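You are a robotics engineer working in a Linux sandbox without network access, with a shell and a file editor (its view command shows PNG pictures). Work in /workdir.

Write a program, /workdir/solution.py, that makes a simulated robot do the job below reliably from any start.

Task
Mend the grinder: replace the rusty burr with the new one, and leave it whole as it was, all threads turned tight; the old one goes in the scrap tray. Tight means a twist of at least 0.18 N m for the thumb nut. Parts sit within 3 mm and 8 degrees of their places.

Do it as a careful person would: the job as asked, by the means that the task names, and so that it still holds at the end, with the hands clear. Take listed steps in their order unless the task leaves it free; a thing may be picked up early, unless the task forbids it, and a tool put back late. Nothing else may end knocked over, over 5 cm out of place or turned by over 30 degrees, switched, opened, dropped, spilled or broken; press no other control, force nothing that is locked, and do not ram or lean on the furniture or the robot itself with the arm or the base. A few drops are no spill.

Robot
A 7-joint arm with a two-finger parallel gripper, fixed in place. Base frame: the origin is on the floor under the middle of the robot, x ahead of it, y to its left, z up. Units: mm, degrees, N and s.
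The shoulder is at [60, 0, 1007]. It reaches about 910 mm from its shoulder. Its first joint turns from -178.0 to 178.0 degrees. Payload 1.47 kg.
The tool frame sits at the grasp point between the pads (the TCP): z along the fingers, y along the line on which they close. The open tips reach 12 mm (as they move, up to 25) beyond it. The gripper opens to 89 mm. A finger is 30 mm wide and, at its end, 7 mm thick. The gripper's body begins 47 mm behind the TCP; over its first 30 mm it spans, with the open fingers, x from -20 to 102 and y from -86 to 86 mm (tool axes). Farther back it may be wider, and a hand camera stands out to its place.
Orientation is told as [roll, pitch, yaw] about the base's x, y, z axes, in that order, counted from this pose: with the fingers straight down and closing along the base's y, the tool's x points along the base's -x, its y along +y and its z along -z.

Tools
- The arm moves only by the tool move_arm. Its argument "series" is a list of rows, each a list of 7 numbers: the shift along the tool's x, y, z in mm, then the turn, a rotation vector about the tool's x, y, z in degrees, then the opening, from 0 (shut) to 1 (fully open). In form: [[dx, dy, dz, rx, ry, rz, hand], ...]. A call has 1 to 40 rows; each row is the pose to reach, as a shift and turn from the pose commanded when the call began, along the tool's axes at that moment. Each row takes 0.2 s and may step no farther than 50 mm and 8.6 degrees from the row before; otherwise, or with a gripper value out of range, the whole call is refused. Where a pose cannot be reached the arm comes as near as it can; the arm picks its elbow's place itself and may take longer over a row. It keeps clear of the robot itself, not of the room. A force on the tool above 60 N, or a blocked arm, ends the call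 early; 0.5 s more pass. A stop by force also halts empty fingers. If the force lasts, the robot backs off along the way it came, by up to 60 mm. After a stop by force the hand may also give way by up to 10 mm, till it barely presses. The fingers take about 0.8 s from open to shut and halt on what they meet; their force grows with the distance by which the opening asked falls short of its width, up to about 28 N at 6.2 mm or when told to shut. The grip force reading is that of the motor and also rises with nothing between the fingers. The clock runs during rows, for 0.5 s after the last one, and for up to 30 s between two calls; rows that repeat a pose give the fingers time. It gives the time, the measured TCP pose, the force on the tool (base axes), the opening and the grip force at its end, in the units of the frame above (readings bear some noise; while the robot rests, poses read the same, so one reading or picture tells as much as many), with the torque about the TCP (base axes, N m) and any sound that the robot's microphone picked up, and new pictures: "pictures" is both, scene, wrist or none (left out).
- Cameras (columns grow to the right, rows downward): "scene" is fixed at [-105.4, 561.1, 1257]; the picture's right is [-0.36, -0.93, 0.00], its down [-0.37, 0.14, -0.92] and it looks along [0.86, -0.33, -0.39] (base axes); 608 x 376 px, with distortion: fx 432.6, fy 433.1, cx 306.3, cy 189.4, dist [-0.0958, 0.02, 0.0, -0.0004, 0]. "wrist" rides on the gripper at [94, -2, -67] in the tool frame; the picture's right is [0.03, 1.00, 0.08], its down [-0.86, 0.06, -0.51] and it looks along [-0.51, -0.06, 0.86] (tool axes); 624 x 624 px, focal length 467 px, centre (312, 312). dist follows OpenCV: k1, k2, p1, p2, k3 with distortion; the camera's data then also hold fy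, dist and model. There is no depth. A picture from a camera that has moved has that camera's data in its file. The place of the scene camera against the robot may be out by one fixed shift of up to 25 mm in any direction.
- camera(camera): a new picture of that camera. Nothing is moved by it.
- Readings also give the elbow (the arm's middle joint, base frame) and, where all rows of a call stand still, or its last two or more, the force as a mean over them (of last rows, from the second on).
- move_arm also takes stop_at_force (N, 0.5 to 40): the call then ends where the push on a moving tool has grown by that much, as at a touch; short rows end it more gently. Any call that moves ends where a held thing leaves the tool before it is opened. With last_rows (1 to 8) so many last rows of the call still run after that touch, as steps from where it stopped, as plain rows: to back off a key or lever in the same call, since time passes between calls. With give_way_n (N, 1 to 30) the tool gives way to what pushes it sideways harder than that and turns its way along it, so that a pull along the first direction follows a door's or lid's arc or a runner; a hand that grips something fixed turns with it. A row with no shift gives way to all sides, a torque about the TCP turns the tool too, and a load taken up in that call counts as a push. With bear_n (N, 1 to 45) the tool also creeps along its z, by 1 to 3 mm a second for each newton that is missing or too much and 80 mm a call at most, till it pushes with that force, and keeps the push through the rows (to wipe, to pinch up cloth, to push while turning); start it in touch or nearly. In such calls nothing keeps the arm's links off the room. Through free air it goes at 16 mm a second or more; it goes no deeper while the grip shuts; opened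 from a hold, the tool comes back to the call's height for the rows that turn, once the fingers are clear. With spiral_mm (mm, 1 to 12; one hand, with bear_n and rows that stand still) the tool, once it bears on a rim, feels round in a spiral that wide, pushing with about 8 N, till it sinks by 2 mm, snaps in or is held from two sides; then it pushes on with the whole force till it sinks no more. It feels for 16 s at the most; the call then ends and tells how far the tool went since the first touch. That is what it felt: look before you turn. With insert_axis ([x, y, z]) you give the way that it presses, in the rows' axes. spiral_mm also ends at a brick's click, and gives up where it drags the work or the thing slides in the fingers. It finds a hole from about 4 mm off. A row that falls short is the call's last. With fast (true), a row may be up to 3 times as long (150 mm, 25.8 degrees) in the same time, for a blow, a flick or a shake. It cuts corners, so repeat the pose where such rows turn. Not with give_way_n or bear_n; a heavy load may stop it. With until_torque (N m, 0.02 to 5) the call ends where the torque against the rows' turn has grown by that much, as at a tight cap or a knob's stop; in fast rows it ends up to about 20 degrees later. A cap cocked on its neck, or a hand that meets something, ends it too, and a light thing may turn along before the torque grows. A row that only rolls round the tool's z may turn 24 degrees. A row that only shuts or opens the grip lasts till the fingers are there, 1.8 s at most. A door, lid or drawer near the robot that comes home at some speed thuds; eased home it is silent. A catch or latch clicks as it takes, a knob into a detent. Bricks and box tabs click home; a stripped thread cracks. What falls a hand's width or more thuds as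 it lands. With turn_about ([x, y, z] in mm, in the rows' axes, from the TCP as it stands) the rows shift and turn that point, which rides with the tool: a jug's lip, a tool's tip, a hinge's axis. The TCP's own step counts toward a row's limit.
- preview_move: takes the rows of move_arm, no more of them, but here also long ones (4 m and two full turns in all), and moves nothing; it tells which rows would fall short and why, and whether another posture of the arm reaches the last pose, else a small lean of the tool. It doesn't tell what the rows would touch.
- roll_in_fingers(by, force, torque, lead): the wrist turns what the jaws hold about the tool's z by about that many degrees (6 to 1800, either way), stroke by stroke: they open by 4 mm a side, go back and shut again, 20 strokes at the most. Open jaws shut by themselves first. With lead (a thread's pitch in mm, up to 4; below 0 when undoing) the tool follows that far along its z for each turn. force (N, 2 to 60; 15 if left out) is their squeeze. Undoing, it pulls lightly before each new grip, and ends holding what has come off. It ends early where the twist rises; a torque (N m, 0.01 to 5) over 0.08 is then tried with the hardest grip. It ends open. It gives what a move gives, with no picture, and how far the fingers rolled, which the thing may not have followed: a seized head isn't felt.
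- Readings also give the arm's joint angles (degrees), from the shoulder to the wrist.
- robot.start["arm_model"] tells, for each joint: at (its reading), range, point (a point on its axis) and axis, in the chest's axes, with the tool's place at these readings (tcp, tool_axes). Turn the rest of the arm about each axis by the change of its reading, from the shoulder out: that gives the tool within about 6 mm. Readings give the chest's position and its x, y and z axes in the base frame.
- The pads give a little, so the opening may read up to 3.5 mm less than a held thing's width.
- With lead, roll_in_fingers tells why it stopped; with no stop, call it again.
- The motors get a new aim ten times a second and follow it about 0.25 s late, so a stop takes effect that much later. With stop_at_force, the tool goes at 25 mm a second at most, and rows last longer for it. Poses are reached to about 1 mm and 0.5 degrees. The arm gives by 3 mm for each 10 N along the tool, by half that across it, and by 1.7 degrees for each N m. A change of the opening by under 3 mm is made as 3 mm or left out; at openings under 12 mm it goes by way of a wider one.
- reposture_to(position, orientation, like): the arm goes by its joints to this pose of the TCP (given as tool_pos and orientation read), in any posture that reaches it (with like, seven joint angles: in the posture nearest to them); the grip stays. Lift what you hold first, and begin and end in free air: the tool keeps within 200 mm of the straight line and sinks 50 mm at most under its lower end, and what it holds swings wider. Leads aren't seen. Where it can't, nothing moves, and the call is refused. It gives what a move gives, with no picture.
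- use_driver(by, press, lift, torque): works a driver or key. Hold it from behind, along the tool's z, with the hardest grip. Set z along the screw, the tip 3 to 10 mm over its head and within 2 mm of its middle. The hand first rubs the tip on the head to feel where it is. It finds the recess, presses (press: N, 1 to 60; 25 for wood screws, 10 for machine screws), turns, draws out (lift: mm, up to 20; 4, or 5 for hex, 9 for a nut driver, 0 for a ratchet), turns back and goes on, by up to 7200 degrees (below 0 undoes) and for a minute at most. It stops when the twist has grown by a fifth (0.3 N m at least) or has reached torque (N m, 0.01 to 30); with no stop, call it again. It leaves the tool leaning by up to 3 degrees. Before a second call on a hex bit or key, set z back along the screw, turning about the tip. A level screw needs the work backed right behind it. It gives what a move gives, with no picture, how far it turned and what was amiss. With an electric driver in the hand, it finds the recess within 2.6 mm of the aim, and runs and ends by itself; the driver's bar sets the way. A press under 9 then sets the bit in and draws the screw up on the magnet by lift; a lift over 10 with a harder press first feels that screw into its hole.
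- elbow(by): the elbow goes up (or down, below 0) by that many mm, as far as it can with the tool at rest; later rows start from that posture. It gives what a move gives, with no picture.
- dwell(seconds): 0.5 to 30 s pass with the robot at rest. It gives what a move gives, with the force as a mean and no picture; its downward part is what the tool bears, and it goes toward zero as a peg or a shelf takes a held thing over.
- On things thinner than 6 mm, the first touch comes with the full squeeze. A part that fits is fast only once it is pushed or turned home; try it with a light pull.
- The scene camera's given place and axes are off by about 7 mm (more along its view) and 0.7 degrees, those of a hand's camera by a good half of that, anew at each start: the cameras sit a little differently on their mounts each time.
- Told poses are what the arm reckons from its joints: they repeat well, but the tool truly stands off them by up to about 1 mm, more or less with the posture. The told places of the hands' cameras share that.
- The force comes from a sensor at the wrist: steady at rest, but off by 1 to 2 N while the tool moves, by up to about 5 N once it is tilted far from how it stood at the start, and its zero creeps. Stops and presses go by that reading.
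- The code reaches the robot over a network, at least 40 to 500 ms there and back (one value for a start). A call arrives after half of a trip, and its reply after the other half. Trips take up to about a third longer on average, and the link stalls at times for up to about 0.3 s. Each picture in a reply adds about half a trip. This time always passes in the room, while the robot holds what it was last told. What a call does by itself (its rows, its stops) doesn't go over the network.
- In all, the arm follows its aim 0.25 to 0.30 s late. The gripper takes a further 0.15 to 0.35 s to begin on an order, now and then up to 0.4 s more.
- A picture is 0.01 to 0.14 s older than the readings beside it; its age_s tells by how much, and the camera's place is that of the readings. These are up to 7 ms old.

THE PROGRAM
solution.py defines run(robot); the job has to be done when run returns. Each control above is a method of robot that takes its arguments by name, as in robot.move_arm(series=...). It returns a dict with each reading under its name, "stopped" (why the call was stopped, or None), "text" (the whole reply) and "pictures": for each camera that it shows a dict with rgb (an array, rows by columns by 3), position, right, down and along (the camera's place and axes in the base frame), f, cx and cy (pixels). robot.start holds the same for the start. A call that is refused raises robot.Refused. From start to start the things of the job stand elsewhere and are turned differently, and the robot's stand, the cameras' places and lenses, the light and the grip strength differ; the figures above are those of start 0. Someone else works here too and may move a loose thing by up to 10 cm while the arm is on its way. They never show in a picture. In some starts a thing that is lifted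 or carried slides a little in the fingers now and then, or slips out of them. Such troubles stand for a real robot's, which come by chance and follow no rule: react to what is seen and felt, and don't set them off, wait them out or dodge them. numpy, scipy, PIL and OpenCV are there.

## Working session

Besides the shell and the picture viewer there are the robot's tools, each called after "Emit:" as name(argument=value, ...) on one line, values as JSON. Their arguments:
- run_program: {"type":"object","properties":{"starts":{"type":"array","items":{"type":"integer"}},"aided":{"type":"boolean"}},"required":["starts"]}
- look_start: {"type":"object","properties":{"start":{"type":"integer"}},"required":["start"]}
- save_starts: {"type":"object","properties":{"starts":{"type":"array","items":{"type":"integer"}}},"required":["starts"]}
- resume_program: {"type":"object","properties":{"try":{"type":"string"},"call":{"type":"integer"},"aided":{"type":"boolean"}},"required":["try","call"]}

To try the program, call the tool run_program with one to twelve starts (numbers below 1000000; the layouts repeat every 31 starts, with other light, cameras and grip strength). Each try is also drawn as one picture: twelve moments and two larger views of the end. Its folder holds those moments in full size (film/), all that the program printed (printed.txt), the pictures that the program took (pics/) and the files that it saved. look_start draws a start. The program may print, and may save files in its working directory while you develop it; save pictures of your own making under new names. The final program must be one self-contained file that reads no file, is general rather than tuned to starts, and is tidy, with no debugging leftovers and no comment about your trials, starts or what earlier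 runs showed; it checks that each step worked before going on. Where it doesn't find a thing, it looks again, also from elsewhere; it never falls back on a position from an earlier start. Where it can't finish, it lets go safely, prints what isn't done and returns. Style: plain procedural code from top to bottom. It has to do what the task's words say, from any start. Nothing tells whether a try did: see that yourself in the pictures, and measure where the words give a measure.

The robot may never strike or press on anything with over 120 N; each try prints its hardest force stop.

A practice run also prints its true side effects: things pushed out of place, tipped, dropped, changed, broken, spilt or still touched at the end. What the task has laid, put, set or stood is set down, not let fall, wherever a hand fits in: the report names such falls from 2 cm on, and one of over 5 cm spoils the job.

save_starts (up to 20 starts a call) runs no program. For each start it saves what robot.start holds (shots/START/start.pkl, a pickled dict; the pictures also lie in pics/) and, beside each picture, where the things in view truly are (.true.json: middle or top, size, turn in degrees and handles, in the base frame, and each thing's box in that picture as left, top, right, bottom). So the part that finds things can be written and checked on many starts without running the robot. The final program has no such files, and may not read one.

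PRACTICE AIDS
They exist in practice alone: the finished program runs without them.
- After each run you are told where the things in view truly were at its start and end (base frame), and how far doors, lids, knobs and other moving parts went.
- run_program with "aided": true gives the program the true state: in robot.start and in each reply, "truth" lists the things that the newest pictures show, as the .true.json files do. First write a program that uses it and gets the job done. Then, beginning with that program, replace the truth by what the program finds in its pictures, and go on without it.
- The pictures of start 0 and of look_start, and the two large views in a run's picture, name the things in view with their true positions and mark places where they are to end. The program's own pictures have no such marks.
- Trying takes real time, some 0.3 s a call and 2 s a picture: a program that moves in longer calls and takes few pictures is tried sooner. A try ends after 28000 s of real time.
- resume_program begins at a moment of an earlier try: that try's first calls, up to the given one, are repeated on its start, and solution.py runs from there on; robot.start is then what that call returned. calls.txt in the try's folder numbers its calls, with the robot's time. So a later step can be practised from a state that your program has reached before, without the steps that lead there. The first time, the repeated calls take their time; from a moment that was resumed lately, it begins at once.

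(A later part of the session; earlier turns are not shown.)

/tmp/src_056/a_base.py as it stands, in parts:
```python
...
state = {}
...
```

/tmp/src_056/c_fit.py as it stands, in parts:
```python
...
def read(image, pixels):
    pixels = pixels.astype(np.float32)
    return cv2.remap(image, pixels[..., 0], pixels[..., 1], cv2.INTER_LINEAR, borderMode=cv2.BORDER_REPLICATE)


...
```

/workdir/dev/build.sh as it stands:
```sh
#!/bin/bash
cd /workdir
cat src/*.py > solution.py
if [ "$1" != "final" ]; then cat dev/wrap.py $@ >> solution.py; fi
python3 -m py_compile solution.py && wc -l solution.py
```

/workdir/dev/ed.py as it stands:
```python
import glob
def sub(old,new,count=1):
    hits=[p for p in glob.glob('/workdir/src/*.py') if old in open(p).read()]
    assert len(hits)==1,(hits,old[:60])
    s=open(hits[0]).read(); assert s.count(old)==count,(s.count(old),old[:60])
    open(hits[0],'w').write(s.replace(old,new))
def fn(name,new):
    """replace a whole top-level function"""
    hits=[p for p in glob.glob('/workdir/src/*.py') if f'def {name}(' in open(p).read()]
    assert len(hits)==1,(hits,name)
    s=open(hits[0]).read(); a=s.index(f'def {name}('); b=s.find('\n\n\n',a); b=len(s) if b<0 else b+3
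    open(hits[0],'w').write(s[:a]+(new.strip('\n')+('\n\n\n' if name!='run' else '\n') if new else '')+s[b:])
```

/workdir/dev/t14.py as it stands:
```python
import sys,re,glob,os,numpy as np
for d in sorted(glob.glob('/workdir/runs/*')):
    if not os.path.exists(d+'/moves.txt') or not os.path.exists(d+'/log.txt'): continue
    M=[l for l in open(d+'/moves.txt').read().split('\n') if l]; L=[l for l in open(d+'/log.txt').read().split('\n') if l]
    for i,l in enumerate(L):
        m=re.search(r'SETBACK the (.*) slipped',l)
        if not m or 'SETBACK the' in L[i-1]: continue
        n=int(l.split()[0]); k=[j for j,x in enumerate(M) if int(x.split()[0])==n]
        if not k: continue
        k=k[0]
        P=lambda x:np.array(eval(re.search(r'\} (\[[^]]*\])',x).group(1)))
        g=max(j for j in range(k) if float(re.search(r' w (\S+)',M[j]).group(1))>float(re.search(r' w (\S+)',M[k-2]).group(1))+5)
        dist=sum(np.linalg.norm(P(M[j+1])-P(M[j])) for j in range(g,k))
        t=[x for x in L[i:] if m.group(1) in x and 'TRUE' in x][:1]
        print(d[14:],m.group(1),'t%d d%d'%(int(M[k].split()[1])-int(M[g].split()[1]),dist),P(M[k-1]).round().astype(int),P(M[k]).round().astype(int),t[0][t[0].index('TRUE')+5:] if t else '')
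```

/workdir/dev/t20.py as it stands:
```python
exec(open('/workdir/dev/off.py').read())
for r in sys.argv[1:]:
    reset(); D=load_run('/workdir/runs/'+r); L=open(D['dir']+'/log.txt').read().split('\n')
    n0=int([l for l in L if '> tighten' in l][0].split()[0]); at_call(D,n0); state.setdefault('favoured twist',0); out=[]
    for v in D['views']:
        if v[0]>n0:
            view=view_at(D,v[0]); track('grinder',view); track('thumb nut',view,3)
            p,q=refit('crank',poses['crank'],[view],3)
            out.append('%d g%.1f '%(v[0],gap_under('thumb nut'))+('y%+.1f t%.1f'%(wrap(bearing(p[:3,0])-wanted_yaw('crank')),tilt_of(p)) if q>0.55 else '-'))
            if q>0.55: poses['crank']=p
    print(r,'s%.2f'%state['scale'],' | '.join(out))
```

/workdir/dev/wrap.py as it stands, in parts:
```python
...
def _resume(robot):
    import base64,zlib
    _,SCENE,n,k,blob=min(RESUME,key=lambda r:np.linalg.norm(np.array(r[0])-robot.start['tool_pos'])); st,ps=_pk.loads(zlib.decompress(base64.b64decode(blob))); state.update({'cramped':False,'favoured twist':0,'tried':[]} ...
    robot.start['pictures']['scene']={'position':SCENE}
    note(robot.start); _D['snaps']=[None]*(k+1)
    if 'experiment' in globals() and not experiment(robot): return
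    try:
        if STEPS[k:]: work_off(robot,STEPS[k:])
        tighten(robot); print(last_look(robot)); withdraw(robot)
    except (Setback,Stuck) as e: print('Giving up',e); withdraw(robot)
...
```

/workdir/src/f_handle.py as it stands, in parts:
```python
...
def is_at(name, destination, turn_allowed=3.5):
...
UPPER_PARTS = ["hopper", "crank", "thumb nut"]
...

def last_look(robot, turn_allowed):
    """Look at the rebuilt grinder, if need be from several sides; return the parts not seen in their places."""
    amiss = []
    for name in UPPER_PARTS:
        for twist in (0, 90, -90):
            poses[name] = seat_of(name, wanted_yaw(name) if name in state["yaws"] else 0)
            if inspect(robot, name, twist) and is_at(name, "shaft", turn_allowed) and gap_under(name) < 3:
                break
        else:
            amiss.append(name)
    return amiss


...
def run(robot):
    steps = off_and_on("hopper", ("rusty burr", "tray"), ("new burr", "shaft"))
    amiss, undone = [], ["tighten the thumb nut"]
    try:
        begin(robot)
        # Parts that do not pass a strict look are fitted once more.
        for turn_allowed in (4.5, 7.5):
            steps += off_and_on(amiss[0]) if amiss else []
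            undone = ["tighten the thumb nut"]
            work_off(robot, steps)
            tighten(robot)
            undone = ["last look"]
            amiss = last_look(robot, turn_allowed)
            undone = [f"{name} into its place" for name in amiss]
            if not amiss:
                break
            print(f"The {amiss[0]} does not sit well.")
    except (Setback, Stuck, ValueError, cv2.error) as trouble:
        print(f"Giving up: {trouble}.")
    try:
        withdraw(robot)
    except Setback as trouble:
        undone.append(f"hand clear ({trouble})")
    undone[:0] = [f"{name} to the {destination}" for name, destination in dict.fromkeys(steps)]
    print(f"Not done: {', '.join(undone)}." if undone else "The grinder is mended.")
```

```bash
cd /workdir && sed -i 's/        if v\[0\]>n0:/        if n1>=v[0]>n0:/; s/; at_call(D,n0);/; n1=int([l for l in L if "> last_look" in l][0].split()[0])+4; at_call(D,n0);/' dev/t20.py && python3 dev/t20.py 058_start112 058_start113 058_start125; n=$(grep -m1 "> last_look" runs/058_start112/log.txt | awk '{print $1}'); sed -n "$((n-62)),$((n))p" runs/058_start112/moves.txt | dev/c 400 | sed 's/ J \[[^]]*\]//; s/\[[-0-9.]*,[-0-9.]*,\([-0-9.]*\)\]/\1/g' | cut -c1-100
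```

```text
058_start112 s0.96 280 g5.4 y+0.0 t5.1 | 288 g5.6 - | 297 g4.7 - | 308 g4.0 - | 316 g3.5 y-0.6 t2.8 | 326 g2.8 y-3.0 t3.0 | 335 g2.0 - | 350 g1.2 - | 360 g0.7 - | 371 g0.9 - | 380 g0.6 - | 383 g0.7 - | 386 g0.6 - | 389 g0.9 y-3.0 t4.2 | 392 g1.0 y-3.4 t0.5 | 396 g0.5 y-4.2 t0.4 | 399 g0.9 y-5.5 t1.0 | 405 g0.5 y-5.9 t0.1 | 406 g0.6 y-5.8 t0.3
058_start113 s0.92 357 g6.1 y-1.1 t4.6 | 367 g6.7 - | 377 g6.1 - | 385 g5.7 - | 395 g4.7 - | 406 g4.3 - | 415 g3.7 - | 425 g2.9 - | 433 g2.3 - | 444 g1.6 - | 454 g0.9 - | 464 g0.3 y-1.6 t1.5 | 471 g0.2 y-2.1 t0.5 | 474 g0.9 y-2.6 t1.2 | 477 g1.1 y-1.9 t0.8 | 480 g1.2 y-3.1 t0.4 | 483 g1.1 y-3.5 t0.3 | 491 g-0.0 y-4.2 t0.3 | 492 g-0.0 y-4.2 t0.4
058_start125 s1.03 367 g7.1 y-0.1 t4.6 | 375 g6.8 y+0.2 t5.1 | 385 g5.8 y+0.4 t6.9 | 394 g5.2 y+0.5 t7.3 | 404 g4.1 y+0.5 t7.5 | 417 g3.4 y+0.5 t7.8 | 429 g2.6 y+0.5 t7.3 | 437 g1.9 y+0.5 t5.6 | 449 g1.3 y-0.3 t3.5 | 459 g0.2 y-1.3 t1.6 | 469 g0.7 y-1.6 t0.8 | 476 g0.3 - | 482 g0.7 y-2.8 t0.5 | 483 g0.8 y-2.8 t0.6 | 484 g0.8 y-2.7 t0.6
341   668 2  927.3 -4.4 F 2.2 T 0.01 w 24.8 
342   675 33 {'until_torque': 0.1} 926.9 91.9 F 1.2 T 0.04 w 24.8 
343   676 2  926.9 91.9 F 1.3 T 0.03 w 24.8 
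344   678 2  926.9 91.9 F 1.2 T 0.03 w 24.8 
345   679 2  926.9 91.9 F 0.1 T 0.03 w 24.8 
346   681 2  926.9 91.9 F 0.0 T 0.01 w 35.2 
347   682 1  929.0 91.9 F -0.5 T 0.01 w 35.2 
348   682 1  929.2 91.9 F -0.3 T 0.01 w 35.2 
349   686 12 {'until_torque': 0.1} 929.5 -3.9 F -0.1 T 0.0 w 35.2 
350   686 1 pic 929.3 -4.2 F -0.2 T 0.0 w 35.2 
351   688 1  925.2 -4.2 F 0.2 T 0.01 w 35.2 
352   689 1  926.7 -4.2 F -0.2 T 0.01 w 35.2 
353   690 1  925.6 -4.2 F 0.2 T 0.01 w 35.2 
354   691 2  925.7 -4.1 F 0.2 T 0.01 w 25.2 
355   692 2  925.6 -4.2 F 2.3 T 0.02 w 25.2 
356   700 33 {'until_torque': 0.1} 925.1 91.8 F 0.6 T 0.03 w 25.2 
357   702 2  925.0 91.7 F -0.3 T 0.0 w 35.2 
358   702 1  927.2 91.7 F -0.1 T 0.01 w 35.2 
359   706 12 {'until_torque': 0.1} 926.1 -3.7 F -0.1 T 0.0 w 35.2 
360   706 1 pic 926.4 -4.0 F 0.2 T 0.0 w 35.2 
361   708 1  925.4 -4.0 F -0.2 T 0.0 w 35.2 
362   708 1  926.4 -4.5 F -0.3 T 0.01 w 35.2 
363   709 1  925.2 -4.0 F -0.3 T 0.0 w 35.2 
364   711 2  925.3 -4.0 F -0.1 T 0.01 w 24.8 
365   712 2  925.3 -4.0 F 1.8 T 0.0 w 24.8 
366   714 33 {'until_torque': 0.1} 925.2 -52.4 F 1.0 T -0.02 w 24.8 stopped in row 8: the torque gre
367   715 2  925.2 -52.4 F 0.3 T 0.02 w 24.8 
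368   717 2  925.2 -52.4 F 0.1 T 0.01 w 35.2 
369   718 1  927.5 -52.4 F -0.3 T 0.01 w 35.2 
370   719 1 {'until_torque': 0.1} 927.3 -52.4 F -0.2 T 0.01 w 35.2 
371   720 1 pic 927.4 -52.4 F -0.4 T 0.0 w 35.2 
372   721 1  926.4 -52.4 F -0.1 T 0.01 w 35.2 
373   722 1  925.3 -52.4 F -0.2 T 0.01 w 35.2 
374   722 1  925.4 -52.9 F -0.2 T 0.01 w 35.2 
375   724 2  926.3 -52.9 F -0.2 T 0.0 w 24.8 
376   725 2  926.3 -52.9 F 6.3 T 0.0 w 24.8 
377   726 2  926.3 -52.9 F 7.9 T 0.01 w 24.8 
378   727 2  926.3 -58.4 F 8.1 T 0.08 w 24.8 
379   728 2  926.2 -64.7 F 8.3 T 0.1 w 24.8 
380   729 1 pic 926.2 -64.8 F 8.1 T 0.06 w 24.8 
381   731 2  926.2 -70.7 F 8.0 T 0.12 w 24.8 
382   732 2  926.2 -76.6 F 8.0 T 0.13 w 24.8 
383   733 1 pic 926.2 -76.7 F 8.1 T 0.08 w 24.8 
384   734 2  926.2 -82.4 F 7.9 T 0.17 w 24.8 
385   735 2  926.2 -88.4 F 8.2 T 0.14 w 24.8 
386   736 1 pic 926.2 -88.6 F 8.1 T 0.08 w 24.8 
387   737 2  926.2 -94.1 F 7.5 T 0.16 w 24.8 
388   738 2  926.3 -100.0 F 7.4 T 0.18 w 24.8 
389   739 1 pic 926.3 -100.2 F 7.4 T 0.12 w 24.8 
390   740 2  926.2 -105.5 F 6.9 T 0.18 w 24.4 
391   742 2  926.0 -111.5 F 5.7 T 0.13 w 24.0 
392   743 1 pic 926.0 -111.7 F 6.1 T 0.07 w 24.0 
393   744 2  926.0 -111.8 F 7.6 T 0.06 w 24.0 
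394   745 2  925.8 -117.3 F 7.7 T 0.2 w 23.2 
395   746 2  925.8 -123.0 F 7.6 T 0.21 w 23.2 
396   747 1 pic 925.8 -123.2 F 7.6 T 0.11 w 23.2 
397   748 2  925.7 -127.7 F 7.6 T 0.24 w 23.2 
398   750 2  925.7 -132.9 F 7.6 T 0.31 w 23.2 
399   750 1 pic 925.7 -133.2 F 7.5 T 0.19 w 23.2 
400   752 2  925.7 -136.9 F 7.7 T 0.29 w 23.2 
401   753 2  925.7 -141.0 F 7.4 T 0.34 w 23.2 
402   755 2  925.7 -141.2 F -0.2 T 0.01 w 32.8 
403   756 3  952.6 -141.7 F -0.5 T 0.01 w 32.8 
```

```bash
cd /workdir && python3 - <<'E'
exec(open('dev/ed.py').read())
sub('''        # Parts that do not pass a strict look are fitted once more.
        for turn_allowed in (4.5, 7.5):''','''        # Parts that do not pass the last look are fitted once more.
        for _ in range(2):''')
sub('last_look(robot, turn_allowed)','last_look(robot)',2)
sub('is_at(name, "shaft", turn_allowed) and','is_at(name, "shaft", 7.3) and')
E
cat > dev/redo.py <<'E'

_ll=last_look; _once=[1]
def last_look(robot):
    r=_ll(robot)
    return r or ([UPPER_PARTS[int(state['bench']*10)%2]] if _once and _once.pop() else [])
E
dev/build.sh dev/drops.py; rm -rf /tmp/src_059; cp -r src /tmp/src_059
```

```text
1653 solution.py
```

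Emit:
run_program(starts=[92,129,130,131,132,133,134,135], aided=true)

```text
start 92: the program ran to its end; ended at 907 s after 497 calls; force stops 0; side effects: none; picture: runs/059_start92/film.png
truly, at the start (base frame, mm): coffee grinder middle [550.0, 458.0, 820.0], turned -36.0 degrees; new burr middle [459.0, 363.0, 749.0], turned 6.0 degrees; hopper middle [552.0, 461.0, 847.0], turned -36.0 degrees; crank middle [588.0, 435.0, 900.0], turned -36.0 degrees; thumb nut middle [552.0, 461.0, 903.0], turned 139.0 degrees; rusty burr middle [552.0, 461.0, 828.0], turned -36.0 degrees; mill scrap top [568.0, 288.0, 740.0], turned 33.0 degrees
truly, at the end (base frame, mm): coffee grinder middle [550.0, 458.0, 820.0], turned -36.0 degrees; new burr middle [552.0, 462.0, 828.0], turned 8.0 degrees; hopper middle [552.0, 462.0, 847.0], turned -36.0 degrees; crank middle [587.0, 436.0, 901.0], turned -36.0 degrees; thumb nut middle [552.0, 462.0, 902.0], turned 165.0 degrees; rusty burr middle [581.0, 269.0, 753.0], turned 86.0 degrees; mill scrap top [581.0, 268.0, 740.0], turned 25.0 degrees; scrap tray middle [581.0, 268.0, 748.0], turned 25.0 degrees; leaflet middle [819.0, 487.0, 860.0], turned -47.0 degrees
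drop thumb nut
drop crank
drop rusty burr
The thumb nut is tightened to 0.29 N m.
The grinder is mended.

start 129: the program ran to its end; ended at 661 s after 353 calls; force stops 0; side effects: none; picture: runs/059_start129/film.png
truly, at the start (base frame, mm): coffee grinder middle [444.0, 572.0, 826.0], turned -133.0 degrees; new burr middle [338.0, 463.0, 758.0], turned -33.0 degrees; hopper middle [447.0, 569.0, 851.0], turned -133.0 degrees; crank middle [417.0, 538.0, 899.0], turned -133.0 degrees; thumb nut middle [447.0, 569.0, 905.0], turned 73.0 degrees; mill scrap top [608.0, 127.0, 749.0], turned -42.0 degrees; scrap tray middle [608.0, 127.0, 758.0], turned -42.0 degrees
truly, at the end (base frame, mm): coffee grinder middle [444.0, 572.0, 826.0], turned -133.0 degrees; new burr middle [447.0, 569.0, 833.0], turned -37.0 degrees; hopper middle [424.0, 1095.0, 778.0], turned 17.0 degrees; crank middle [519.0, 388.0, 765.0], turned -139.0 degrees; thumb nut middle [375.0, 341.0, 757.0], turned 160.0 degrees; rusty burr middle [608.0, 127.0, 762.0], turned -178.0 degrees; mill scrap top [608.0, 127.0, 749.0], turned -42.0 degrees
Trying again: the rusty burr slipped out of the fingers.
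Trying again: the fingers missed the new burr.
drop new burr
drop hopper
Giving up: the hopper is nowhere to be seen.
Not done: hopper to the shaft, crank to the shaft, thumb nut to the shaft, tighten the thumb nut.

start 130: the program ran to its end; ended at 894 s after 455 calls; force stops 0; side effects: mill nut on the floor; mill nut was dropped, not set down; picture: runs/059_start130/film.png
truly, at the start (base frame, mm): coffee grinder middle [594.0, 362.0, 837.0], turned -44.0 degrees; new burr middle [326.0, 384.0, 761.0], turned -120.0 degrees; hopper middle [597.0, 366.0, 866.0], turned -44.0 degrees; crank middle [631.0, 332.0, 920.0], turned -44.0 degrees; thumb nut middle [597.0, 365.0, 925.0], turned 11.0 degrees; rusty burr middle [597.0, 366.0, 845.0], turned -44.0 degrees; mill scrap top [683.0, 135.0, 752.0], turned -38.0 degrees
truly, at the end (base frame, mm): coffee grinder middle [594.0, 362.0, 837.0], turned -44.0 degrees; new burr middle [597.0, 365.0, 845.0], turned -140.0 degrees; hopper middle [450.0, 479.0, 782.0], turned -42.0 degrees; crank middle [288.0, 521.0, 770.0], turned -38.0 degrees; thumb nut middle [328.0, -77.0, 20.0], turned -20.0 degrees; rusty burr middle [692.0, 145.0, 765.0], turned -51.0 degrees; mill scrap top [683.0, 135.0, 752.0], turned -38.0 degrees
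drop rusty burr
drop crank
drop thumb nut
Moving the crank first: the thumb nut is nowhere to be seen.
Moving the hopper first: the thumb nut is nowhere to be seen.
Giving up: the thumb nut is nowhere to be seen.
Not done: thumb nut to the open bench, hopper to the shaft, crank to the shaft, thumb nut to the shaft, tighten the thumb nut.

start 131: the program ran to its end; ended at 900 s after 491 calls; force stops 0; side effects: none; picture: runs/059_start131/film.png
truly, at the start (base frame, mm): coffee grinder middle [497.0, 335.0, 827.0], turned -41.0 degrees; new burr middle [302.0, 379.0, 751.0], turned -56.0 degrees; hopper middle [500.0, 338.0, 856.0], turned -41.0 degrees; crank middle [535.0, 308.0, 912.0], turned -41.0 degrees; thumb nut middle [500.0, 338.0, 913.0], turned -41.0 degrees; rusty burr middle [500.0, 338.0, 835.0], turned -41.0 degrees; mill scrap top [747.0, -49.0, 742.0], turned -45.0 degrees
truly, at the end (base frame, mm): coffee grinder middle [497.0, 335.0, 827.0], turned -41.0 degrees; new burr middle [500.0, 338.0, 835.0], turned -61.0 degrees; hopper middle [500.0, 339.0, 856.0], turned -42.0 degrees; crank middle [534.0, 307.0, 912.0], turned -43.0 degrees; thumb nut middle [500.0, 338.0, 913.0], turned 12.0 degrees; rusty burr middle [749.0, -48.0, 755.0], turned -50.0 degrees; mill scrap top [747.0, -49.0, 742.0], turned -45.0 degrees
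drop thumb nut
drop rusty burr
The thumb nut is tightened to 0.32 N m.
The grinder is mended.

start 132: the program ran to its end; ended at 908 s after 512 calls; force stops 0; side effects: none; picture: runs/059_start132/film.png
truly, at the start (base frame, mm): coffee grinder middle [551.0, 351.0, 824.0], turned -130.0 degrees; new burr middle [351.0, 378.0, 753.0], turned 176.0 degrees; hopper middle [554.0, 348.0, 851.0], turned -130.0 degrees; crank middle [526.0, 314.0, 902.0], turned -130.0 degrees; thumb nut middle [554.0, 348.0, 907.0], turned 22.0 degrees; mill scrap top [648.0, 147.0, 745.0], turned -29.0 degrees; scrap tray middle [648.0, 147.0, 753.0], turned -29.0 degrees
truly, at the end (base frame, mm): coffee grinder middle [552.0, 350.0, 824.0], turned -129.0 degrees; new burr middle [555.0, 348.0, 832.0], turned 159.0 degrees; hopper middle [555.0, 348.0, 851.0], turned -129.0 degrees; crank middle [526.0, 315.0, 904.0], turned -132.0 degrees; thumb nut middle [555.0, 348.0, 905.0], turned -138.0 degrees; rusty burr middle [649.0, 147.0, 757.0], turned -151.0 degrees; mill scrap top [648.0, 147.0, 745.0], turned -29.0 degrees; leaflet middle [735.0, 566.0, 865.0], turned -29.0 degrees; scrap tray middle [648.0, 147.0, 753.0], turned -29.0 degrees
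drop crank
Trying again: the fingers missed the hopper.
drop hopper
drop hopper
The thumb nut is tightened to 0.32 N m.
The grinder is mended.

start 133: the program ran to its end; ended at 1227 s after 664 calls; force stops 0; side effects: none; picture: runs/059_start133/film.png
truly, at the start (base frame, mm): coffee grinder middle [600.0, 387.0, 815.0], turned -58.0 degrees; new burr middle [360.0, 676.0, 745.0], turned 66.0 degrees; hopper middle [603.0, 389.0, 842.0], turned -58.0 degrees; crank middle [626.0, 352.0, 893.0], turned -58.0 degrees; thumb nut middle [603.0, 389.0, 896.0], turned 77.0 degrees; mill scrap top [714.0, 138.0, 736.0], turned -58.0 degrees
truly, at the end (base frame, mm): coffee grinder middle [599.0, 388.0, 815.0], turned -58.0 degrees; new burr middle [603.0, 390.0, 823.0], turned 35.0 degrees; hopper middle [602.0, 390.0, 842.0], turned -58.0 degrees; crank middle [624.0, 353.0, 894.0], turned -60.0 degrees; thumb nut middle [602.0, 390.0, 895.0], turned -96.0 degrees; rusty burr middle [716.0, 136.0, 749.0], turned 70.0 degrees; mill scrap top [715.0, 138.0, 736.0], turned -58.0 degrees; leaflet middle [806.0, 494.0, 868.0], turned -40.0 degrees; scrap tray middle [715.0, 138.0, 744.0], turned -58.0 degrees
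drop thumb nut
drop rusty burr
Trying again: the fingers don't get down beside the rusty burr.
Trying again: the fingers don't get down beside the rusty burr.
drop crank
Trying again: the fingers missed the thumb nut.
The thumb nut is tightened to 0.31 N m.
The grinder is mended.

start 134: the program ran to its end; ended at 426 s after 218 calls; force stops 0; side effects: mill burr worn on the floor; mill burr worn was dropped, not set down; picture: runs/059_start134/film.png
truly, at the start (base frame, mm): coffee grinder middle [582.0, 356.0, 833.0], turned -114.0 degrees; new burr middle [380.0, 427.0, 760.0], turned 72.0 degrees; hopper middle [586.0, 354.0, 861.0], turned -114.0 degrees; crank middle [568.0, 313.0, 916.0], turned -114.0 degrees; thumb nut middle [586.0, 354.0, 918.0], turned -114.0 degrees; rusty burr middle [586.0, 354.0, 841.0], turned -114.0 degrees; mill scrap top [668.0, 107.0, 750.0], turned -45.0 degrees
truly, at the end (base frame, mm): coffee grinder middle [582.0, 356.0, 833.0], turned -114.0 degrees; new burr middle [380.0, 427.0, 760.0], turned 72.0 degrees; hopper middle [312.0, 545.0, 780.0], turned -114.0 degrees; crank middle [424.0, 226.0, 758.0], turned -30.0 degrees; thumb nut middle [417.0, 331.0, 759.0], turned -126.0 degrees; rusty burr middle [602.0, -13.0, 21.0], turned 116.0 degrees; mill scrap top [668.0, 107.0, 750.0], turned -45.0 degrees
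drop crank
drop rusty burr
Giving up: the rusty burr is nowhere to be seen.
Not done: rusty burr to the tray, new burr to the shaft, hopper to the shaft, crank to the shaft, thumb nut to the shaft, tighten the thumb nut.

start 135: the program ran to its end; ended at 1550 s after 739 calls; force stops 0; side effects: none; picture: runs/059_start135/film.png
truly, at the start (base frame, mm): coffee grinder middle [427.0, 342.0, 818.0], turned -49.0 degrees; new burr middle [309.0, 497.0, 748.0], turned -46.0 degrees; hopper middle [430.0, 344.0, 845.0], turned -49.0 degrees; crank middle [458.0, 312.0, 897.0], turned -49.0 degrees; thumb nut middle [430.0, 344.0, 898.0], turned -49.0 degrees; rusty burr middle [430.0, 344.0, 825.0], turned -49.0 degrees; mill scrap top [661.0, 98.0, 739.0], turned -36.0 degrees
truly, at the end (base frame, mm): coffee grinder middle [427.0, 341.0, 818.0], turned -49.0 degrees; new burr middle [430.0, 344.0, 825.0], turned 0.0 degrees; hopper middle [430.0, 344.0, 845.0], turned -49.0 degrees; crank middle [457.0, 310.0, 897.0], turned -51.0 degrees; thumb nut middle [430.0, 344.0, 898.0], turned 8.0 degrees; rusty burr middle [662.0, 99.0, 752.0], turned -83.0 degrees; mill scrap top [661.0, 98.0, 739.0], turned -36.0 degrees
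drop crank
Trying again: the hopper slipped out of the fingers.
drop hopper
Moving the crank first: the hand has no room at the new burr.
Trying again: the crank slipped out of the fingers.
drop new burr
Trying again: the hopper slipped out of the fingers.
Trying again: the hopper slipped out of the fingers.
The thumb nut is tightened to 0.28 N m.
The grinder is mended.
```

```bash
cd /workdir && grep DROPPED runs/059_*/log.txt | cut -c6-140; awk '/DROPPED rusty/{f=1} /transfer new burr/{f=0} f' runs/059_start92/log.txt | cut -c1-150; python3 dev/t14.py | tail -40 | cut -c1-170
```

```text
059_start129/log.txt:251   469      DROPPED new burr (288.9 456.9 778.1 y7.6 t4.1) h30 r194
059_start129/log.txt:296   561      DROPPED hopper (273.9 568.1 835.0 y51.2 t2.4) h87 r173
059_start130/log.txt:187   371      DROPPED rusty burr (679.7 145.3 784.3 y-3.0 t2.6) h34 r235
059_start130/log.txt:269   552      DROPPED crank (355.5 492.8 824.7 y-39.8 t1.0) h76 r272
059_start130/log.txt:318   650      DROPPED thumb nut (559.1 292.0 938.9 y-42.7 t1.5) h190 r82
059_start131/log.txt:124   200      DROPPED thumb nut (438.6 387.7 886.2 y-129.0 t2.2) h149 r79
059_start131/log.txt:193   356      DROPPED rusty burr (656.7 94.9 775.5 y-29.6 t4.8) h37 r290
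059_start132/log.txt:116   203      DROPPED crank (481.9 408.9 863.4 y-125.2 t4.4) h119 r95
059_start132/log.txt:235   441      DROPPED hopper (446.3 414.4 921.8 y55.2 t4.1) h178 r127
059_start132/log.txt:281   522      DROPPED hopper (389.6 468.8 796.2 y33.5 t4.9) h52 r205
059_start133/log.txt:121   206      DROPPED thumb nut (506.8 365.4 816.6 y-168.1 t4.6) h82 r98
059_start133/log.txt:220   437      DROPPED rusty burr (646.7 287.8 824.4 y-4.0 t2.0) h90 r111
059_start133/log.txt:398   790      DROPPED crank (271.7 585.7 764.1 y-47.1 t3.2) h30 r384
059_start134/log.txt:136   253      DROPPED crank (571.7 383.1 932.8 y-109.7 t2.7) h185 r32
059_start134/log.txt:183   368      DROPPED rusty burr (608.0 286.8 905.6 y-15.9 t2.0) h158 r71
059_start135/log.txt:150   288      DROPPED crank (304.2 458.7 839.6 y-43.9 t3.0) h103 r171
059_start135/log.txt:190   379      DROPPED hopper (548.3 309.7 800.1 y124.0 t3.4) h63 r123
059_start135/log.txt:314   662      DROPPED new burr (402.7 378.5 912.2 y-3.8 t4.5) h175 r44
059_start92/log.txt: 98   155      DROPPED thumb nut (467.8 474.5 837.6 y173.4 t0.7) h102 r85
059_start92/log.txt:121   200      DROPPED crank (393.3 514.5 827.5 y-33.1 t2.8) h91 r167
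059_start92/log.txt:164   295      DROPPED rusty burr (561.2 373.3 827.4 y7.9 t4.5) h90 r88
164   295      DROPPED rusty burr (561.2 373.3 827.4 y7.9 t4.5) h90 r88
165   297      SETBACK the rusty burr was let fall
165   297    > free_the_hand
167   299    > search rusty burr
169   304      spot rusty burr True (478.8 394.3 735.8 y10.4 t0.0) TRUE [479.0, 395.0] z736.0 y56.0 t0
171   307      spot rusty burr True (478.3 394.7 735.8 y16.2 t0.0) TRUE [479.0, 395.0] z736.0 y56.0 t0
173   309    track tray True q0.97 (580.7 269.0 735.8 y26.3 t0.0) TRUE [581.0, 268.0] z736.0 y25.0 t0
175   312    track rusty burr True q1.00 (478.3 394.6 735.8 y30.6 t0.0) TRUE [479.0, 395.0] z736.0 y56.0 t0
180   320    check_lie rusty burr (478.3 394.6 735.8 y30.6 t0.0) top 0 up 0.80 tipped 0.71 TRUE [479.0, 395.0] z736.0 y56.0 t0
186   330    feel False tool-target [-0.6 -0.  -0.2] F [-0.5, 0.2, 0.3]
187   332    feel True tool-target [ 0.  -0.3  1.7] F [-0.6, 0.3, 0.3]
189   334    grasp rusty burr w 34.7 q0.98 hold [-15.1  -0.2  29.1] [ -0.2 -44.9   0.1] TRUE [479.0, 396.0] z736.0 y57.0 t0
190   336    feel False tool-target [ 0.2 -0.4 -0.8] F [-0.4, 0.0, -1.1]
190   336    > set_down
196   354      check_hold q0.99 hold [-15.1  -0.2  29.1] [ -0.2 -44.9   0.1] (580.3 269.0 770.6 y60.7 t0.1) TRUE [581.0, 269.0] z774.0 y86.0 t0
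197   357      feel False tool-target [0.7 0.7 0.8] F [-0.5, 0.2, -0.9]
198   360      feel True tool-target [-0.  -0.2  9.1] F [-0.8, 0.1, 0.3]
202   367    track tray True q0.99 (580.4 268.3 735.8 y25.1 t0.0) TRUE [581.0, 268.0] z736.0 y25.0 t0
204   369    track rusty burr True q1.00 (580.4 268.6 738.8 y73.6 t0.0) TRUE [581.0, 269.0] z740.0 y86.0 t0
050_start59 crank t8 d82 [337 558 833] [338 558 833] [293.0, 575.0] z744.0 y-9.0 t83
050_start59 crank t10 d209 [372 432 832] [372 432 832] [381.0, 432.0] z743.0 y-30.0 t87
050_start59 crank t6 d132 [246 528 786] [341 455 794] [338.0, 471.0] z747.0 y-21.0 t0
050_start60 hopper t15 d321 [ 439  482 1016] [ 439  482 1017] [364.0, 519.0] z716.0 y63.0 t94
050_start61 thumb nut t13 d144 [432 481 944] [432 482 945] [223.0, 579.0] z731.0 y-112.0 t90
050_start61 hopper t14 d177 [479 481 995] [479 481 995] [422.0, 531.0] z711.0 y-13.0 t68
050_start62 thumb nut t17 d367 [416 528 812] [416 528 812] [424.0, 466.0] z737.0 y-172.0 t90
050_start62 hopper t14 d118 [ 601  416 1007] [ 601  416 1007] [605.0, 416.0] z826.0 y-74.0 t40
050_start63 thumb nut t13 d185 [703 231 964] [703 231 964] [828.0, 49.0] z740.0 y-30.0 t90
050_start63 hopper t17 d459 [370 377 879] [370 377 879] [366.0, 455.0] z723.0 y-92.0 t68
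050_start63 hopper t8 d60 [376 401 844] [376 401 844] [389.0, 399.0] z745.0 y-128.0 t0
050_start64 crank t12 d330 [297 627 929] [297 627 929] [213.0, 615.0] z728.0 y-106.0 t83
050_start64 new burr t6 d16 [299 604 774] [300 604 774] [311.0, 611.0] z731.0 y-88.0 t0
050_start64 hopper t8 d117 [395 495 909] [395 495 909] [432.0, 385.0] z704.0 y-102.0 t68
050_start64 crank t7 d54 [195 652 773] [195 651 773] [229.0, 645.0] z731.0 y-19.0 t0
050_start65 crank t15 d490 [426 522 802] [426 522 802] [428.0, 528.0] z731.0 y-5.0 t0
050_start65 hopper t20 d707 [327 636 842] [327 636 842] [254.0, 653.0] z711.0 y-10.0 t68
050_start65 hopper t7 d18 [449 429 826] [449 429 826] [463.0, 434.0] z731.0 y46.0 t0
050_start65 hopper t10 d350 [612 342 985] [612 342 984] [580.0, 220.0] z694.0 y-130.0 t100
050_start66 thumb nut t13 d174 [363 485 946] [363 486 946] [359.0, 436.0] z733.0 y123.0 t90
050_start66 new burr t7 d133 [484 564 788] [484 565 894] [489.0, 565.0] z738.0 y-125.0 t0
050_start66 crank t8 d43 [287 577 802] [287 577 802] [304.0, 572.0] z735.0 y-71.0 t83
050_start66 crank t12 d419 [448 403 943] [448 403 943] [491.0, 77.0] z-6.0 y-32.0 t87
051_start67 crank t7 d82 [262 607 783] [263 607 854] [238.0, 600.0] z745.0 y-136.0 t0
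051_start67 crank t7 d77 [268 629 784] [275 628 849] [260.0, 628.0] z745.0 y-126.0 t0
051_start68 thumb nut t7 d98 [521 220 788] [521 220 873] [521.0, 221.0] z748.0 y-26.0 t0
051_start76 thumb nut t17 d324 [363 511 798] [282 557 800] [312.0, 507.0] z730.0 y156.0 t135
051_start76 thumb nut t6 d213 [310 492 777] [310 492 977] [403.0, 472.0] z734.0 y164.0 t90
051_start77 thumb nut t12 d196 [528 400 936] [426 462 804] [439.0, 456.0] z740.0 y-34.0 t0
051_start77 new burr t8 d187 [424 317 780] [476 364 940] [254.0, 146.0] z-12.0 y117.0 t114
051_start77 new burr t16 d25 [-186 -631  785] [-185 -629  791] [254.0, 146.0] z-12.0 y117.0 t114
052_start84 new burr t7 d95 [394 317 772] [393 325 855] [396.0, 297.0] z727.0 y-36.0 t114
052_start84 crank t6 d106 [145 601 774] [145 601 867] [178.0, 598.0] z730.0 y-48.0 t90
052_start84 crank t7 d150 [157 620 773] [169 614 911] [136.0, 635.0] z729.0 y-28.0 t87
052_start84 thumb nut t11 d205 [447 329 887] [437 352 912] [415.0, 439.0] z728.0 y-165.0 t90
052_start84 thumb nut t8 d142 [421 430 778] [476 314 798] [449.0, 353.0] z725.0 y-125.0 t135
053_start86 rusty burr t7 d61 [485 315 782] [502 310 828] [506.0, 331.0] z743.0 y166.0 t0
058_start113 hopper t6 d40 [521 385 824] [523 381 852] [521.0, 385.0] z738.0 y2.0 t0
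059_start135 crank t9 d46 [206 528 779] [208 524 812] [190.0, 622.0] z735.0 y-51.0 t0
059_start135 hopper t5 d50 [659 296 816] [658 296 854] [640.0, 283.0] z699.0 y-80.0 t68
```

```bash
cd /workdir && dev/build.sh final; awk 'length>120' solution.py; grep -n "open(\|truth\|pickle\|STEPS" solution.py; sed -n '/^# -* the job/,$p' solution.py; cp solution.py /tmp/final_060.py
```

```text
1558 solution.py
147:YAW_STEPS = {"grinder": 15, "crank": 15, "hopper": 24}
723:            yield from (shifted(seat_of(name, yaw), UP * gap) for yaw in range(0, 360, YAW_STEPS.get(name, 360)))
739:                for yaw in range(0, 360, YAW_STEPS.get(name, 30 if any(tipping) else 360)):
1094:    if loose and name not in YAW_STEPS:
# ---------------------------------------------------------------- the job

UPPER_PARTS = ["hopper", "crank", "thumb nut"]


def off_and_on(lowest, *between):
    """The transfers that strip the shaft down to and with this part, and build it up again after some others."""
    parts = UPPER_PARTS[UPPER_PARTS.index(lowest):]
    return [*((part, "bench") for part in reversed(parts)), *between, *((part, "shaft") for part in parts)]


def begin(robot):
    """Take in the first readings and look round."""
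    poses.clear()
    state.clear()
    state.update({"grey": np.full(3, 100.0), "mount": np.eye(4), "scale": 1.0, "calibrated": False, "held": None,
                  "bare": np.zeros(CELLS.shape[:2], bool), "paper": np.float32(0), "yaws": {},
                  "opening": FULL_OPENING, "cramped": False, "makeshift": False, "favoured twist": 0, "tried": []})
    note(robot.start)
    picture = robot.start["pictures"]["wrist"]
    eye = frame(picture["position"], np.column_stack([picture["right"], picture["down"], picture["along"]]))
    state.update(bracket=np.linalg.inv(state["tool"]) @ eye, bench=state["tool"][2, 3] - 400)
    for _ in range(3):
        try:
            survey(robot)
            return
        except Setback as trouble:
            print(f"Trying again: {trouble}.")
    raise Stuck("the bench could not be surveyed")


def last_look(robot):
    """Look at the rebuilt grinder, if need be from several sides; return the parts not seen in their places."""
    amiss = []
    for name in UPPER_PARTS:
        for twist in (0, 90, -90):
            poses[name] = seat_of(name, wanted_yaw(name) if name in state["yaws"] else 0)
            if inspect(robot, name, twist) and is_at(name, "shaft", 7.3) and gap_under(name) < 3:
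                break
        else:
            amiss.append(name)
    return amiss


def withdraw(robot):
    """Empty the hand, if need be right where it is, and take it clear of the bench."""
    try:
        free_the_hand(robot)
    except Setback:
        if state["held"]:
            feel(robot, shifted(state["tool"], UP * -450), 3)
        let_go(robot)
    straighten(robot)


def run(robot):
    steps = off_and_on("hopper", ("rusty burr", "tray"), ("new burr", "shaft"))
    amiss, undone = [], ["tighten the thumb nut"]
    try:
        begin(robot)
        # Parts that do not pass the last look are fitted once more.
        for _ in range(2):
            steps += off_and_on(amiss[0]) if amiss else []
            undone = ["tighten the thumb nut"]
            work_off(robot, steps)
            tighten(robot)
            undone = ["last look"]
            amiss = last_look(robot)
            undone = [f"{name} into its place" for name in amiss]
            if not amiss:
                break
            print(f"The {amiss[0]} does not sit well.")
    except (Setback, Stuck, ValueError, cv2.error) as trouble:
        print(f"Giving up: {trouble}.")
    try:
        withdraw(robot)
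    except Setback as trouble:
        undone.append(f"hand clear ({trouble})")
    undone[:0] = [f"{name} to the {destination}" for name, destination in dict.fromkeys(steps)]
    print(f"Not done: {', '.join(undone)}." if undone else "The grinder is mended.")
```

Emit:
run_program(starts=[136,137,138,139,140,141,142,143,144,145,146,147])

```text
start 136: the program ran to its end; ended at 781 s after 409 calls; force stops 0; side effects: none; picture: runs/060_start136/film.png
truly, at the start (base frame, mm): coffee grinder middle [553.0, 329.0, 832.0], turned 13.0 degrees; new burr middle [374.0, 423.0, 760.0], turned 100.0 degrees; hopper middle [552.0, 333.0, 860.0], turned 13.0 degrees; crank middle [595.0, 343.0, 913.0], turned 13.0 degrees; thumb nut middle [552.0, 333.0, 915.0], turned 13.0 degrees; rusty burr middle [552.0, 333.0, 840.0], turned 13.0 degrees; mill scrap top [729.0, 44.0, 751.0], turned -36.0 degrees
truly, at the end (base frame, mm): coffee grinder middle [553.0, 329.0, 832.0], turned 13.0 degrees; new burr middle [552.0, 333.0, 840.0], turned 95.0 degrees; hopper middle [552.0, 333.0, 860.0], turned 12.0 degrees; crank middle [595.0, 342.0, 913.0], turned 12.0 degrees; thumb nut middle [552.0, 333.0, 915.0], turned 49.0 degrees; rusty burr middle [730.0, 44.0, 764.0], turned -19.0 degrees; mill scrap top [729.0, 44.0, 751.0], turned -36.0 degrees; leaflet middle [758.0, 559.0, 882.0], turned -30.0 degrees
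The thumb nut is tightened to 0.34 N m.
The grinder is mended.

start 137: the program ran to its end; ended at 894 s after 462 calls; force stops 0; side effects: none; picture: runs/060_start137/film.png
truly, at the start (base frame, mm): coffee grinder middle [454.0, 574.0, 824.0], turned -61.0 degrees; new burr middle [179.0, 610.0, 752.0], turned -156.0 degrees; hopper middle [457.0, 576.0, 851.0], turned -61.0 degrees; crank middle [479.0, 536.0, 902.0], turned -61.0 degrees; thumb nut middle [457.0, 576.0, 908.0], turned -99.0 degrees; mill scrap top [626.0, 219.0, 743.0], turned -45.0 degrees
truly, at the end (base frame, mm): coffee grinder middle [454.0, 574.0, 824.0], turned -62.0 degrees; hopper middle [458.0, 577.0, 851.0], turned -63.0 degrees; crank middle [477.0, 537.0, 905.0], turned -64.0 degrees; thumb nut middle [458.0, 576.0, 906.0], turned 37.0 degrees; rusty burr middle [627.0, 218.0, 756.0], turned -97.0 degrees; mill scrap top [627.0, 219.0, 743.0], turned -45.0 degrees; leaflet middle [667.0, 741.0, 875.0], turned -38.0 degrees
The thumb nut is tightened to 0.39 N m.
The grinder is mended.

start 138: the program ran to its end; ended at 850 s after 455 calls; force stops 0; side effects: none; picture: runs/060_start138/film.png
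truly, at the start (base frame, mm): coffee grinder middle [501.0, 431.0, 825.0], turned 14.0 degrees; new burr middle [284.0, 476.0, 752.0], turned 81.0 degrees; hopper middle [500.0, 435.0, 852.0], turned 14.0 degrees; crank middle [543.0, 446.0, 906.0], turned 14.0 degrees; thumb nut middle [500.0, 435.0, 908.0], turned 14.0 degrees; mill scrap top [776.0, 167.0, 743.0], turned -30.0 degrees
truly, at the end (base frame, mm): coffee grinder middle [501.0, 432.0, 825.0], turned 14.0 degrees; new burr middle [500.0, 436.0, 832.0], turned 59.0 degrees; hopper middle [500.0, 436.0, 852.0], turned 14.0 degrees; crank middle [543.0, 447.0, 906.0], turned 14.0 degrees; thumb nut middle [500.0, 436.0, 908.0], turned 41.0 degrees; rusty burr middle [778.0, 166.0, 756.0], turned -17.0 degrees; mill scrap top [777.0, 167.0, 743.0], turned -30.0 degrees
The thumb nut is tightened to 0.32 N m.
The grinder is mended.

start 139: the program ran to its end; ended at 767 s after 428 calls; force stops 0; side effects: none; picture: runs/060_start139/film.png
truly, at the start (base frame, mm): coffee grinder middle [526.0, 397.0, 820.0], turned -38.0 degrees; new burr middle [433.0, 315.0, 753.0], turned -179.0 degrees; hopper middle [528.0, 400.0, 845.0], turned -38.0 degrees; crank middle [561.0, 375.0, 896.0], turned -38.0 degrees; thumb nut middle [528.0, 400.0, 897.0], turned -38.0 degrees; mill scrap top [787.0, 116.0, 744.0], turned -36.0 degrees
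truly, at the end (base frame, mm): coffee grinder middle [527.0, 399.0, 820.0], turned -38.0 degrees; new burr middle [530.0, 402.0, 827.0], turned 180.0 degrees; hopper middle [529.0, 402.0, 845.0], turned -38.0 degrees; crank middle [561.0, 375.0, 895.0], turned -41.0 degrees; thumb nut middle [529.0, 402.0, 897.0], turned -19.0 degrees; rusty burr middle [777.0, 143.0, 756.0], turned -69.0 degrees; mill scrap top [787.0, 116.0, 744.0], turned -36.0 degrees; leaflet middle [807.0, 557.0, 867.0], turned -42.0 degrees
The thumb nut is tightened to 0.28 N m.
The grinder is mended.

start 140: the program ran to its end; ended at 816 s after 409 calls; force stops 0; side effects: none; picture: runs/060_start140/film.png
truly, at the start (base frame, mm): coffee grinder middle [597.0, 418.0, 829.0], turned -22.0 degrees; new burr middle [344.0, 451.0, 762.0], turned -123.0 degrees; hopper middle [599.0, 421.0, 855.0], turned -22.0 degrees; crank middle [638.0, 405.0, 902.0], turned -22.0 degrees; thumb nut middle [599.0, 421.0, 908.0], turned 180.0 degrees; mill scrap top [710.0, 116.0, 754.0], turned -52.0 degrees
truly, at the end (base frame, mm): coffee grinder middle [598.0, 418.0, 829.0], turned -23.0 degrees; new burr middle [600.0, 421.0, 836.0], turned -142.0 degrees; hopper middle [599.0, 421.0, 855.0], turned -24.0 degrees; crank middle [636.0, 402.0, 905.0], turned -27.0 degrees; thumb nut middle [599.0, 421.0, 906.0], turned 56.0 degrees; rusty burr middle [711.0, 115.0, 766.0], turned -50.0 degrees; mill scrap top [710.0, 116.0, 754.0], turned -52.0 degrees; leaflet middle [822.0, 555.0, 886.0], turned -61.0 degrees
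The thumb nut is tightened to 0.31 N m.
The grinder is mended.

start 141: the program ran to its end; ended at 806 s after 381 calls; force stops 0; side effects: none; picture: runs/060_start141/film.png
truly, at the start (base frame, mm): coffee grinder middle [518.0, 350.0, 811.0], turned -47.0 degrees; new burr middle [250.0, 440.0, 744.0], turned 142.0 degrees; hopper middle [521.0, 352.0, 836.0], turned -47.0 degrees; crank middle [550.0, 321.0, 884.0], turned -47.0 degrees; thumb nut middle [521.0, 352.0, 889.0], turned 133.0 degrees; rusty burr middle [521.0, 352.0, 818.0], turned -47.0 degrees; mill scrap top [623.0, 134.0, 735.0], turned -41.0 degrees
truly, at the end (base frame, mm): coffee grinder middle [518.0, 350.0, 811.0], turned -47.0 degrees; new burr middle [520.0, 353.0, 818.0], turned 143.0 degrees; hopper middle [521.0, 353.0, 836.0], turned -47.0 degrees; crank middle [548.0, 322.0, 886.0], turned -49.0 degrees; thumb nut middle [521.0, 353.0, 887.0], turned 5.0 degrees; rusty burr middle [624.0, 135.0, 747.0], turned -71.0 degrees; mill scrap top [623.0, 134.0, 735.0], turned -41.0 degrees; leaflet middle [697.0, 562.0, 854.0], turned -50.0 degrees; scrap tray middle [623.0, 134.0, 743.0], turned -41.0 degrees
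The thumb nut is tightened to 0.35 N m.
The grinder is mended.

start 142: the program ran to its end; ended at 807 s after 448 calls; force stops 0; side effects: none; picture: runs/060_start142/film.png
truly, at the start (base frame, mm): coffee grinder middle [433.0, 417.0, 834.0], turned -1.0 degrees; new burr middle [219.0, 449.0, 760.0], turned -92.0 degrees; hopper middle [433.0, 421.0, 862.0], turned -1.0 degrees; crank middle [480.0, 421.0, 915.0], turned -1.0 degrees; thumb nut middle [433.0, 421.0, 920.0], turned -160.0 degrees; mill scrap top [612.0, 170.0, 751.0], turned -33.0 degrees
truly, at the end (base frame, mm): coffee grinder middle [433.0, 419.0, 834.0], turned -1.0 degrees; new burr middle [433.0, 423.0, 842.0], turned -118.0 degrees; hopper middle [434.0, 423.0, 862.0], turned -1.0 degrees; crank middle [479.0, 422.0, 917.0], turned -2.0 degrees; thumb nut middle [433.0, 423.0, 919.0], turned -76.0 degrees; rusty burr middle [612.0, 172.0, 764.0], turned -1.0 degrees; mill scrap top [612.0, 170.0, 751.0], turned -33.0 degrees; leaflet middle [728.0, 556.0, 876.0], turned -41.0 degrees
The thumb nut is tightened to 0.34 N m.
The grinder is mended.

start 143: the program ran to its end; ended at 798 s after 451 calls; force stops 0; side effects: none; picture: runs/060_start143/film.png
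truly, at the start (base frame, mm): coffee grinder middle [472.0, 396.0, 828.0], turned -40.0 degrees; new burr middle [321.0, 427.0, 758.0], turned -35.0 degrees; hopper middle [475.0, 399.0, 855.0], turned -40.0 degrees; crank middle [509.0, 371.0, 905.0], turned -40.0 degrees; thumb nut middle [475.0, 399.0, 909.0], turned -3.0 degrees; mill scrap top [672.0, 83.0, 749.0], turned -43.0 degrees
truly, at the end (base frame, mm): coffee grinder middle [472.0, 397.0, 828.0], turned -40.0 degrees; new burr middle [474.0, 400.0, 836.0], turned -51.0 degrees; hopper middle [475.0, 400.0, 855.0], turned -42.0 degrees; crank middle [505.0, 369.0, 907.0], turned -45.0 degrees; thumb nut middle [474.0, 399.0, 908.0], turned -22.0 degrees; rusty burr middle [672.0, 85.0, 762.0], turned -46.0 degrees; mill scrap top [672.0, 83.0, 749.0], turned -43.0 degrees; leaflet middle [745.0, 605.0, 872.0], turned -64.0 degrees
Trying again: the thumb nut slipped out of the fingers.
Trying again: the crank slipped out of the fingers.
The thumb nut is tightened to 0.33 N m.
The grinder is mended.

start 144: the program ran to its end; ended at 933 s after 499 calls; force stops 0; side effects: none; picture: runs/060_start144/film.png
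truly, at the start (base frame, mm): coffee grinder middle [615.0, 209.0, 816.0], turned 5.0 degrees; new burr middle [420.0, 470.0, 750.0], turned 130.0 degrees; hopper middle [615.0, 212.0, 842.0], turned 5.0 degrees; crank middle [656.0, 216.0, 891.0], turned 5.0 degrees; thumb nut middle [615.0, 212.0, 893.0], turned 128.0 degrees; rusty burr middle [615.0, 212.0, 824.0], turned 5.0 degrees; mill scrap top [775.0, -2.0, 742.0], turned -49.0 degrees
truly, at the end (base frame, mm): coffee grinder middle [615.0, 209.0, 816.0], turned 4.0 degrees; new burr middle [615.0, 213.0, 824.0], turned 128.0 degrees; hopper middle [616.0, 213.0, 842.0], turned 4.0 degrees; crank middle [656.0, 212.0, 891.0], turned -1.0 degrees; thumb nut middle [615.0, 213.0, 893.0], turned 77.0 degrees; rusty burr middle [776.0, -2.0, 754.0], turned -20.0 degrees; mill scrap top [775.0, -2.0, 742.0], turned -49.0 degrees; scrap tray middle [775.0, -2.0, 750.0], turned -49.0 degrees
The thumb nut is tightened to 0.29 N m.
The grinder is mended.

start 145: the program ran to its end; ended at 860 s after 467 calls; force stops 0; side effects: none; picture: runs/060_start145/film.png
truly, at the start (base frame, mm): coffee grinder middle [489.0, 451.0, 824.0], turned -6.0 degrees; new burr middle [307.0, 623.0, 753.0], turned 73.0 degrees; hopper middle [490.0, 455.0, 851.0], turned -6.0 degrees; crank middle [533.0, 450.0, 904.0], turned -6.0 degrees; thumb nut middle [490.0, 455.0, 905.0], turned -6.0 degrees; rusty burr middle [490.0, 455.0, 832.0], turned -6.0 degrees; mill scrap top [729.0, 228.0, 744.0], turned -24.0 degrees
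truly, at the end (base frame, mm): coffee grinder middle [490.0, 451.0, 824.0], turned -7.0 degrees; new burr middle [491.0, 456.0, 832.0], turned 53.0 degrees; hopper middle [491.0, 455.0, 851.0], turned -7.0 degrees; crank middle [534.0, 449.0, 904.0], turned -9.0 degrees; thumb nut middle [491.0, 455.0, 905.0], turned 79.0 degrees; rusty burr middle [730.0, 228.0, 757.0], turned -35.0 degrees; mill scrap top [729.0, 228.0, 744.0], turned -24.0 degrees; leaflet middle [681.0, 713.0, 879.0], turned -41.0 degrees
The thumb nut is tightened to 0.28 N m.
The grinder is mended.

start 146: the program ran to its end; ended at 922 s after 450 calls; force stops 0; side effects: none; picture: runs/060_start146/film.png
truly, at the start (base frame, mm): coffee grinder middle [363.0, 513.0, 823.0], turned -37.0 degrees; new burr middle [404.0, 317.0, 747.0], turned -2.0 degrees; hopper middle [366.0, 516.0, 852.0], turned -37.0 degrees; crank middle [403.0, 488.0, 909.0], turned -37.0 degrees; thumb nut middle [366.0, 516.0, 910.0], turned -37.0 degrees; rusty burr middle [366.0, 516.0, 831.0], turned -37.0 degrees; mill scrap top [629.0, 122.0, 738.0], turned -32.0 degrees
truly, at the end (base frame, mm): coffee grinder middle [364.0, 514.0, 823.0], turned -37.0 degrees; new burr middle [367.0, 518.0, 831.0], turned 11.0 degrees; hopper middle [367.0, 518.0, 852.0], turned -37.0 degrees; crank middle [403.0, 488.0, 909.0], turned -39.0 degrees; thumb nut middle [367.0, 518.0, 910.0], turned 44.0 degrees; rusty burr middle [632.0, 121.0, 751.0], turned -84.0 degrees; mill scrap top [629.0, 122.0, 738.0], turned -32.0 degrees
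Trying again: something is in the way of the crank.
The thumb nut is tightened to 0.30 N m.
The grinder is mended.

start 147: the program ran to its end; ended at 1006 s after 483 calls; force stops 0; side effects: none; picture: runs/060_start147/film.png
truly, at the start (base frame, mm): coffee grinder middle [609.0, 333.0, 818.0], turned -113.0 degrees; new burr middle [364.0, 436.0, 744.0], turned -65.0 degrees; hopper middle [613.0, 331.0, 846.0], turned -113.0 degrees; crank middle [595.0, 289.0, 901.0], turned -113.0 degrees; thumb nut middle [613.0, 331.0, 903.0], turned 20.0 degrees; rusty burr middle [613.0, 331.0, 826.0], turned -113.0 degrees; mill scrap top [769.0, 55.0, 735.0], turned -54.0 degrees
truly, at the end (base frame, mm): coffee grinder middle [609.0, 333.0, 818.0], turned -113.0 degrees; new burr middle [613.0, 331.0, 826.0], turned -89.0 degrees; hopper middle [613.0, 331.0, 846.0], turned -114.0 degrees; crank middle [593.0, 291.0, 901.0], turned -117.0 degrees; thumb nut middle [613.0, 331.0, 903.0], turned 51.0 degrees; rusty burr middle [770.0, 55.0, 748.0], turned -139.0 degrees; mill scrap top [769.0, 55.0, 735.0], turned -54.0 degrees
The thumb nut is tightened to 0.29 N m.
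The grinder is mended.
```

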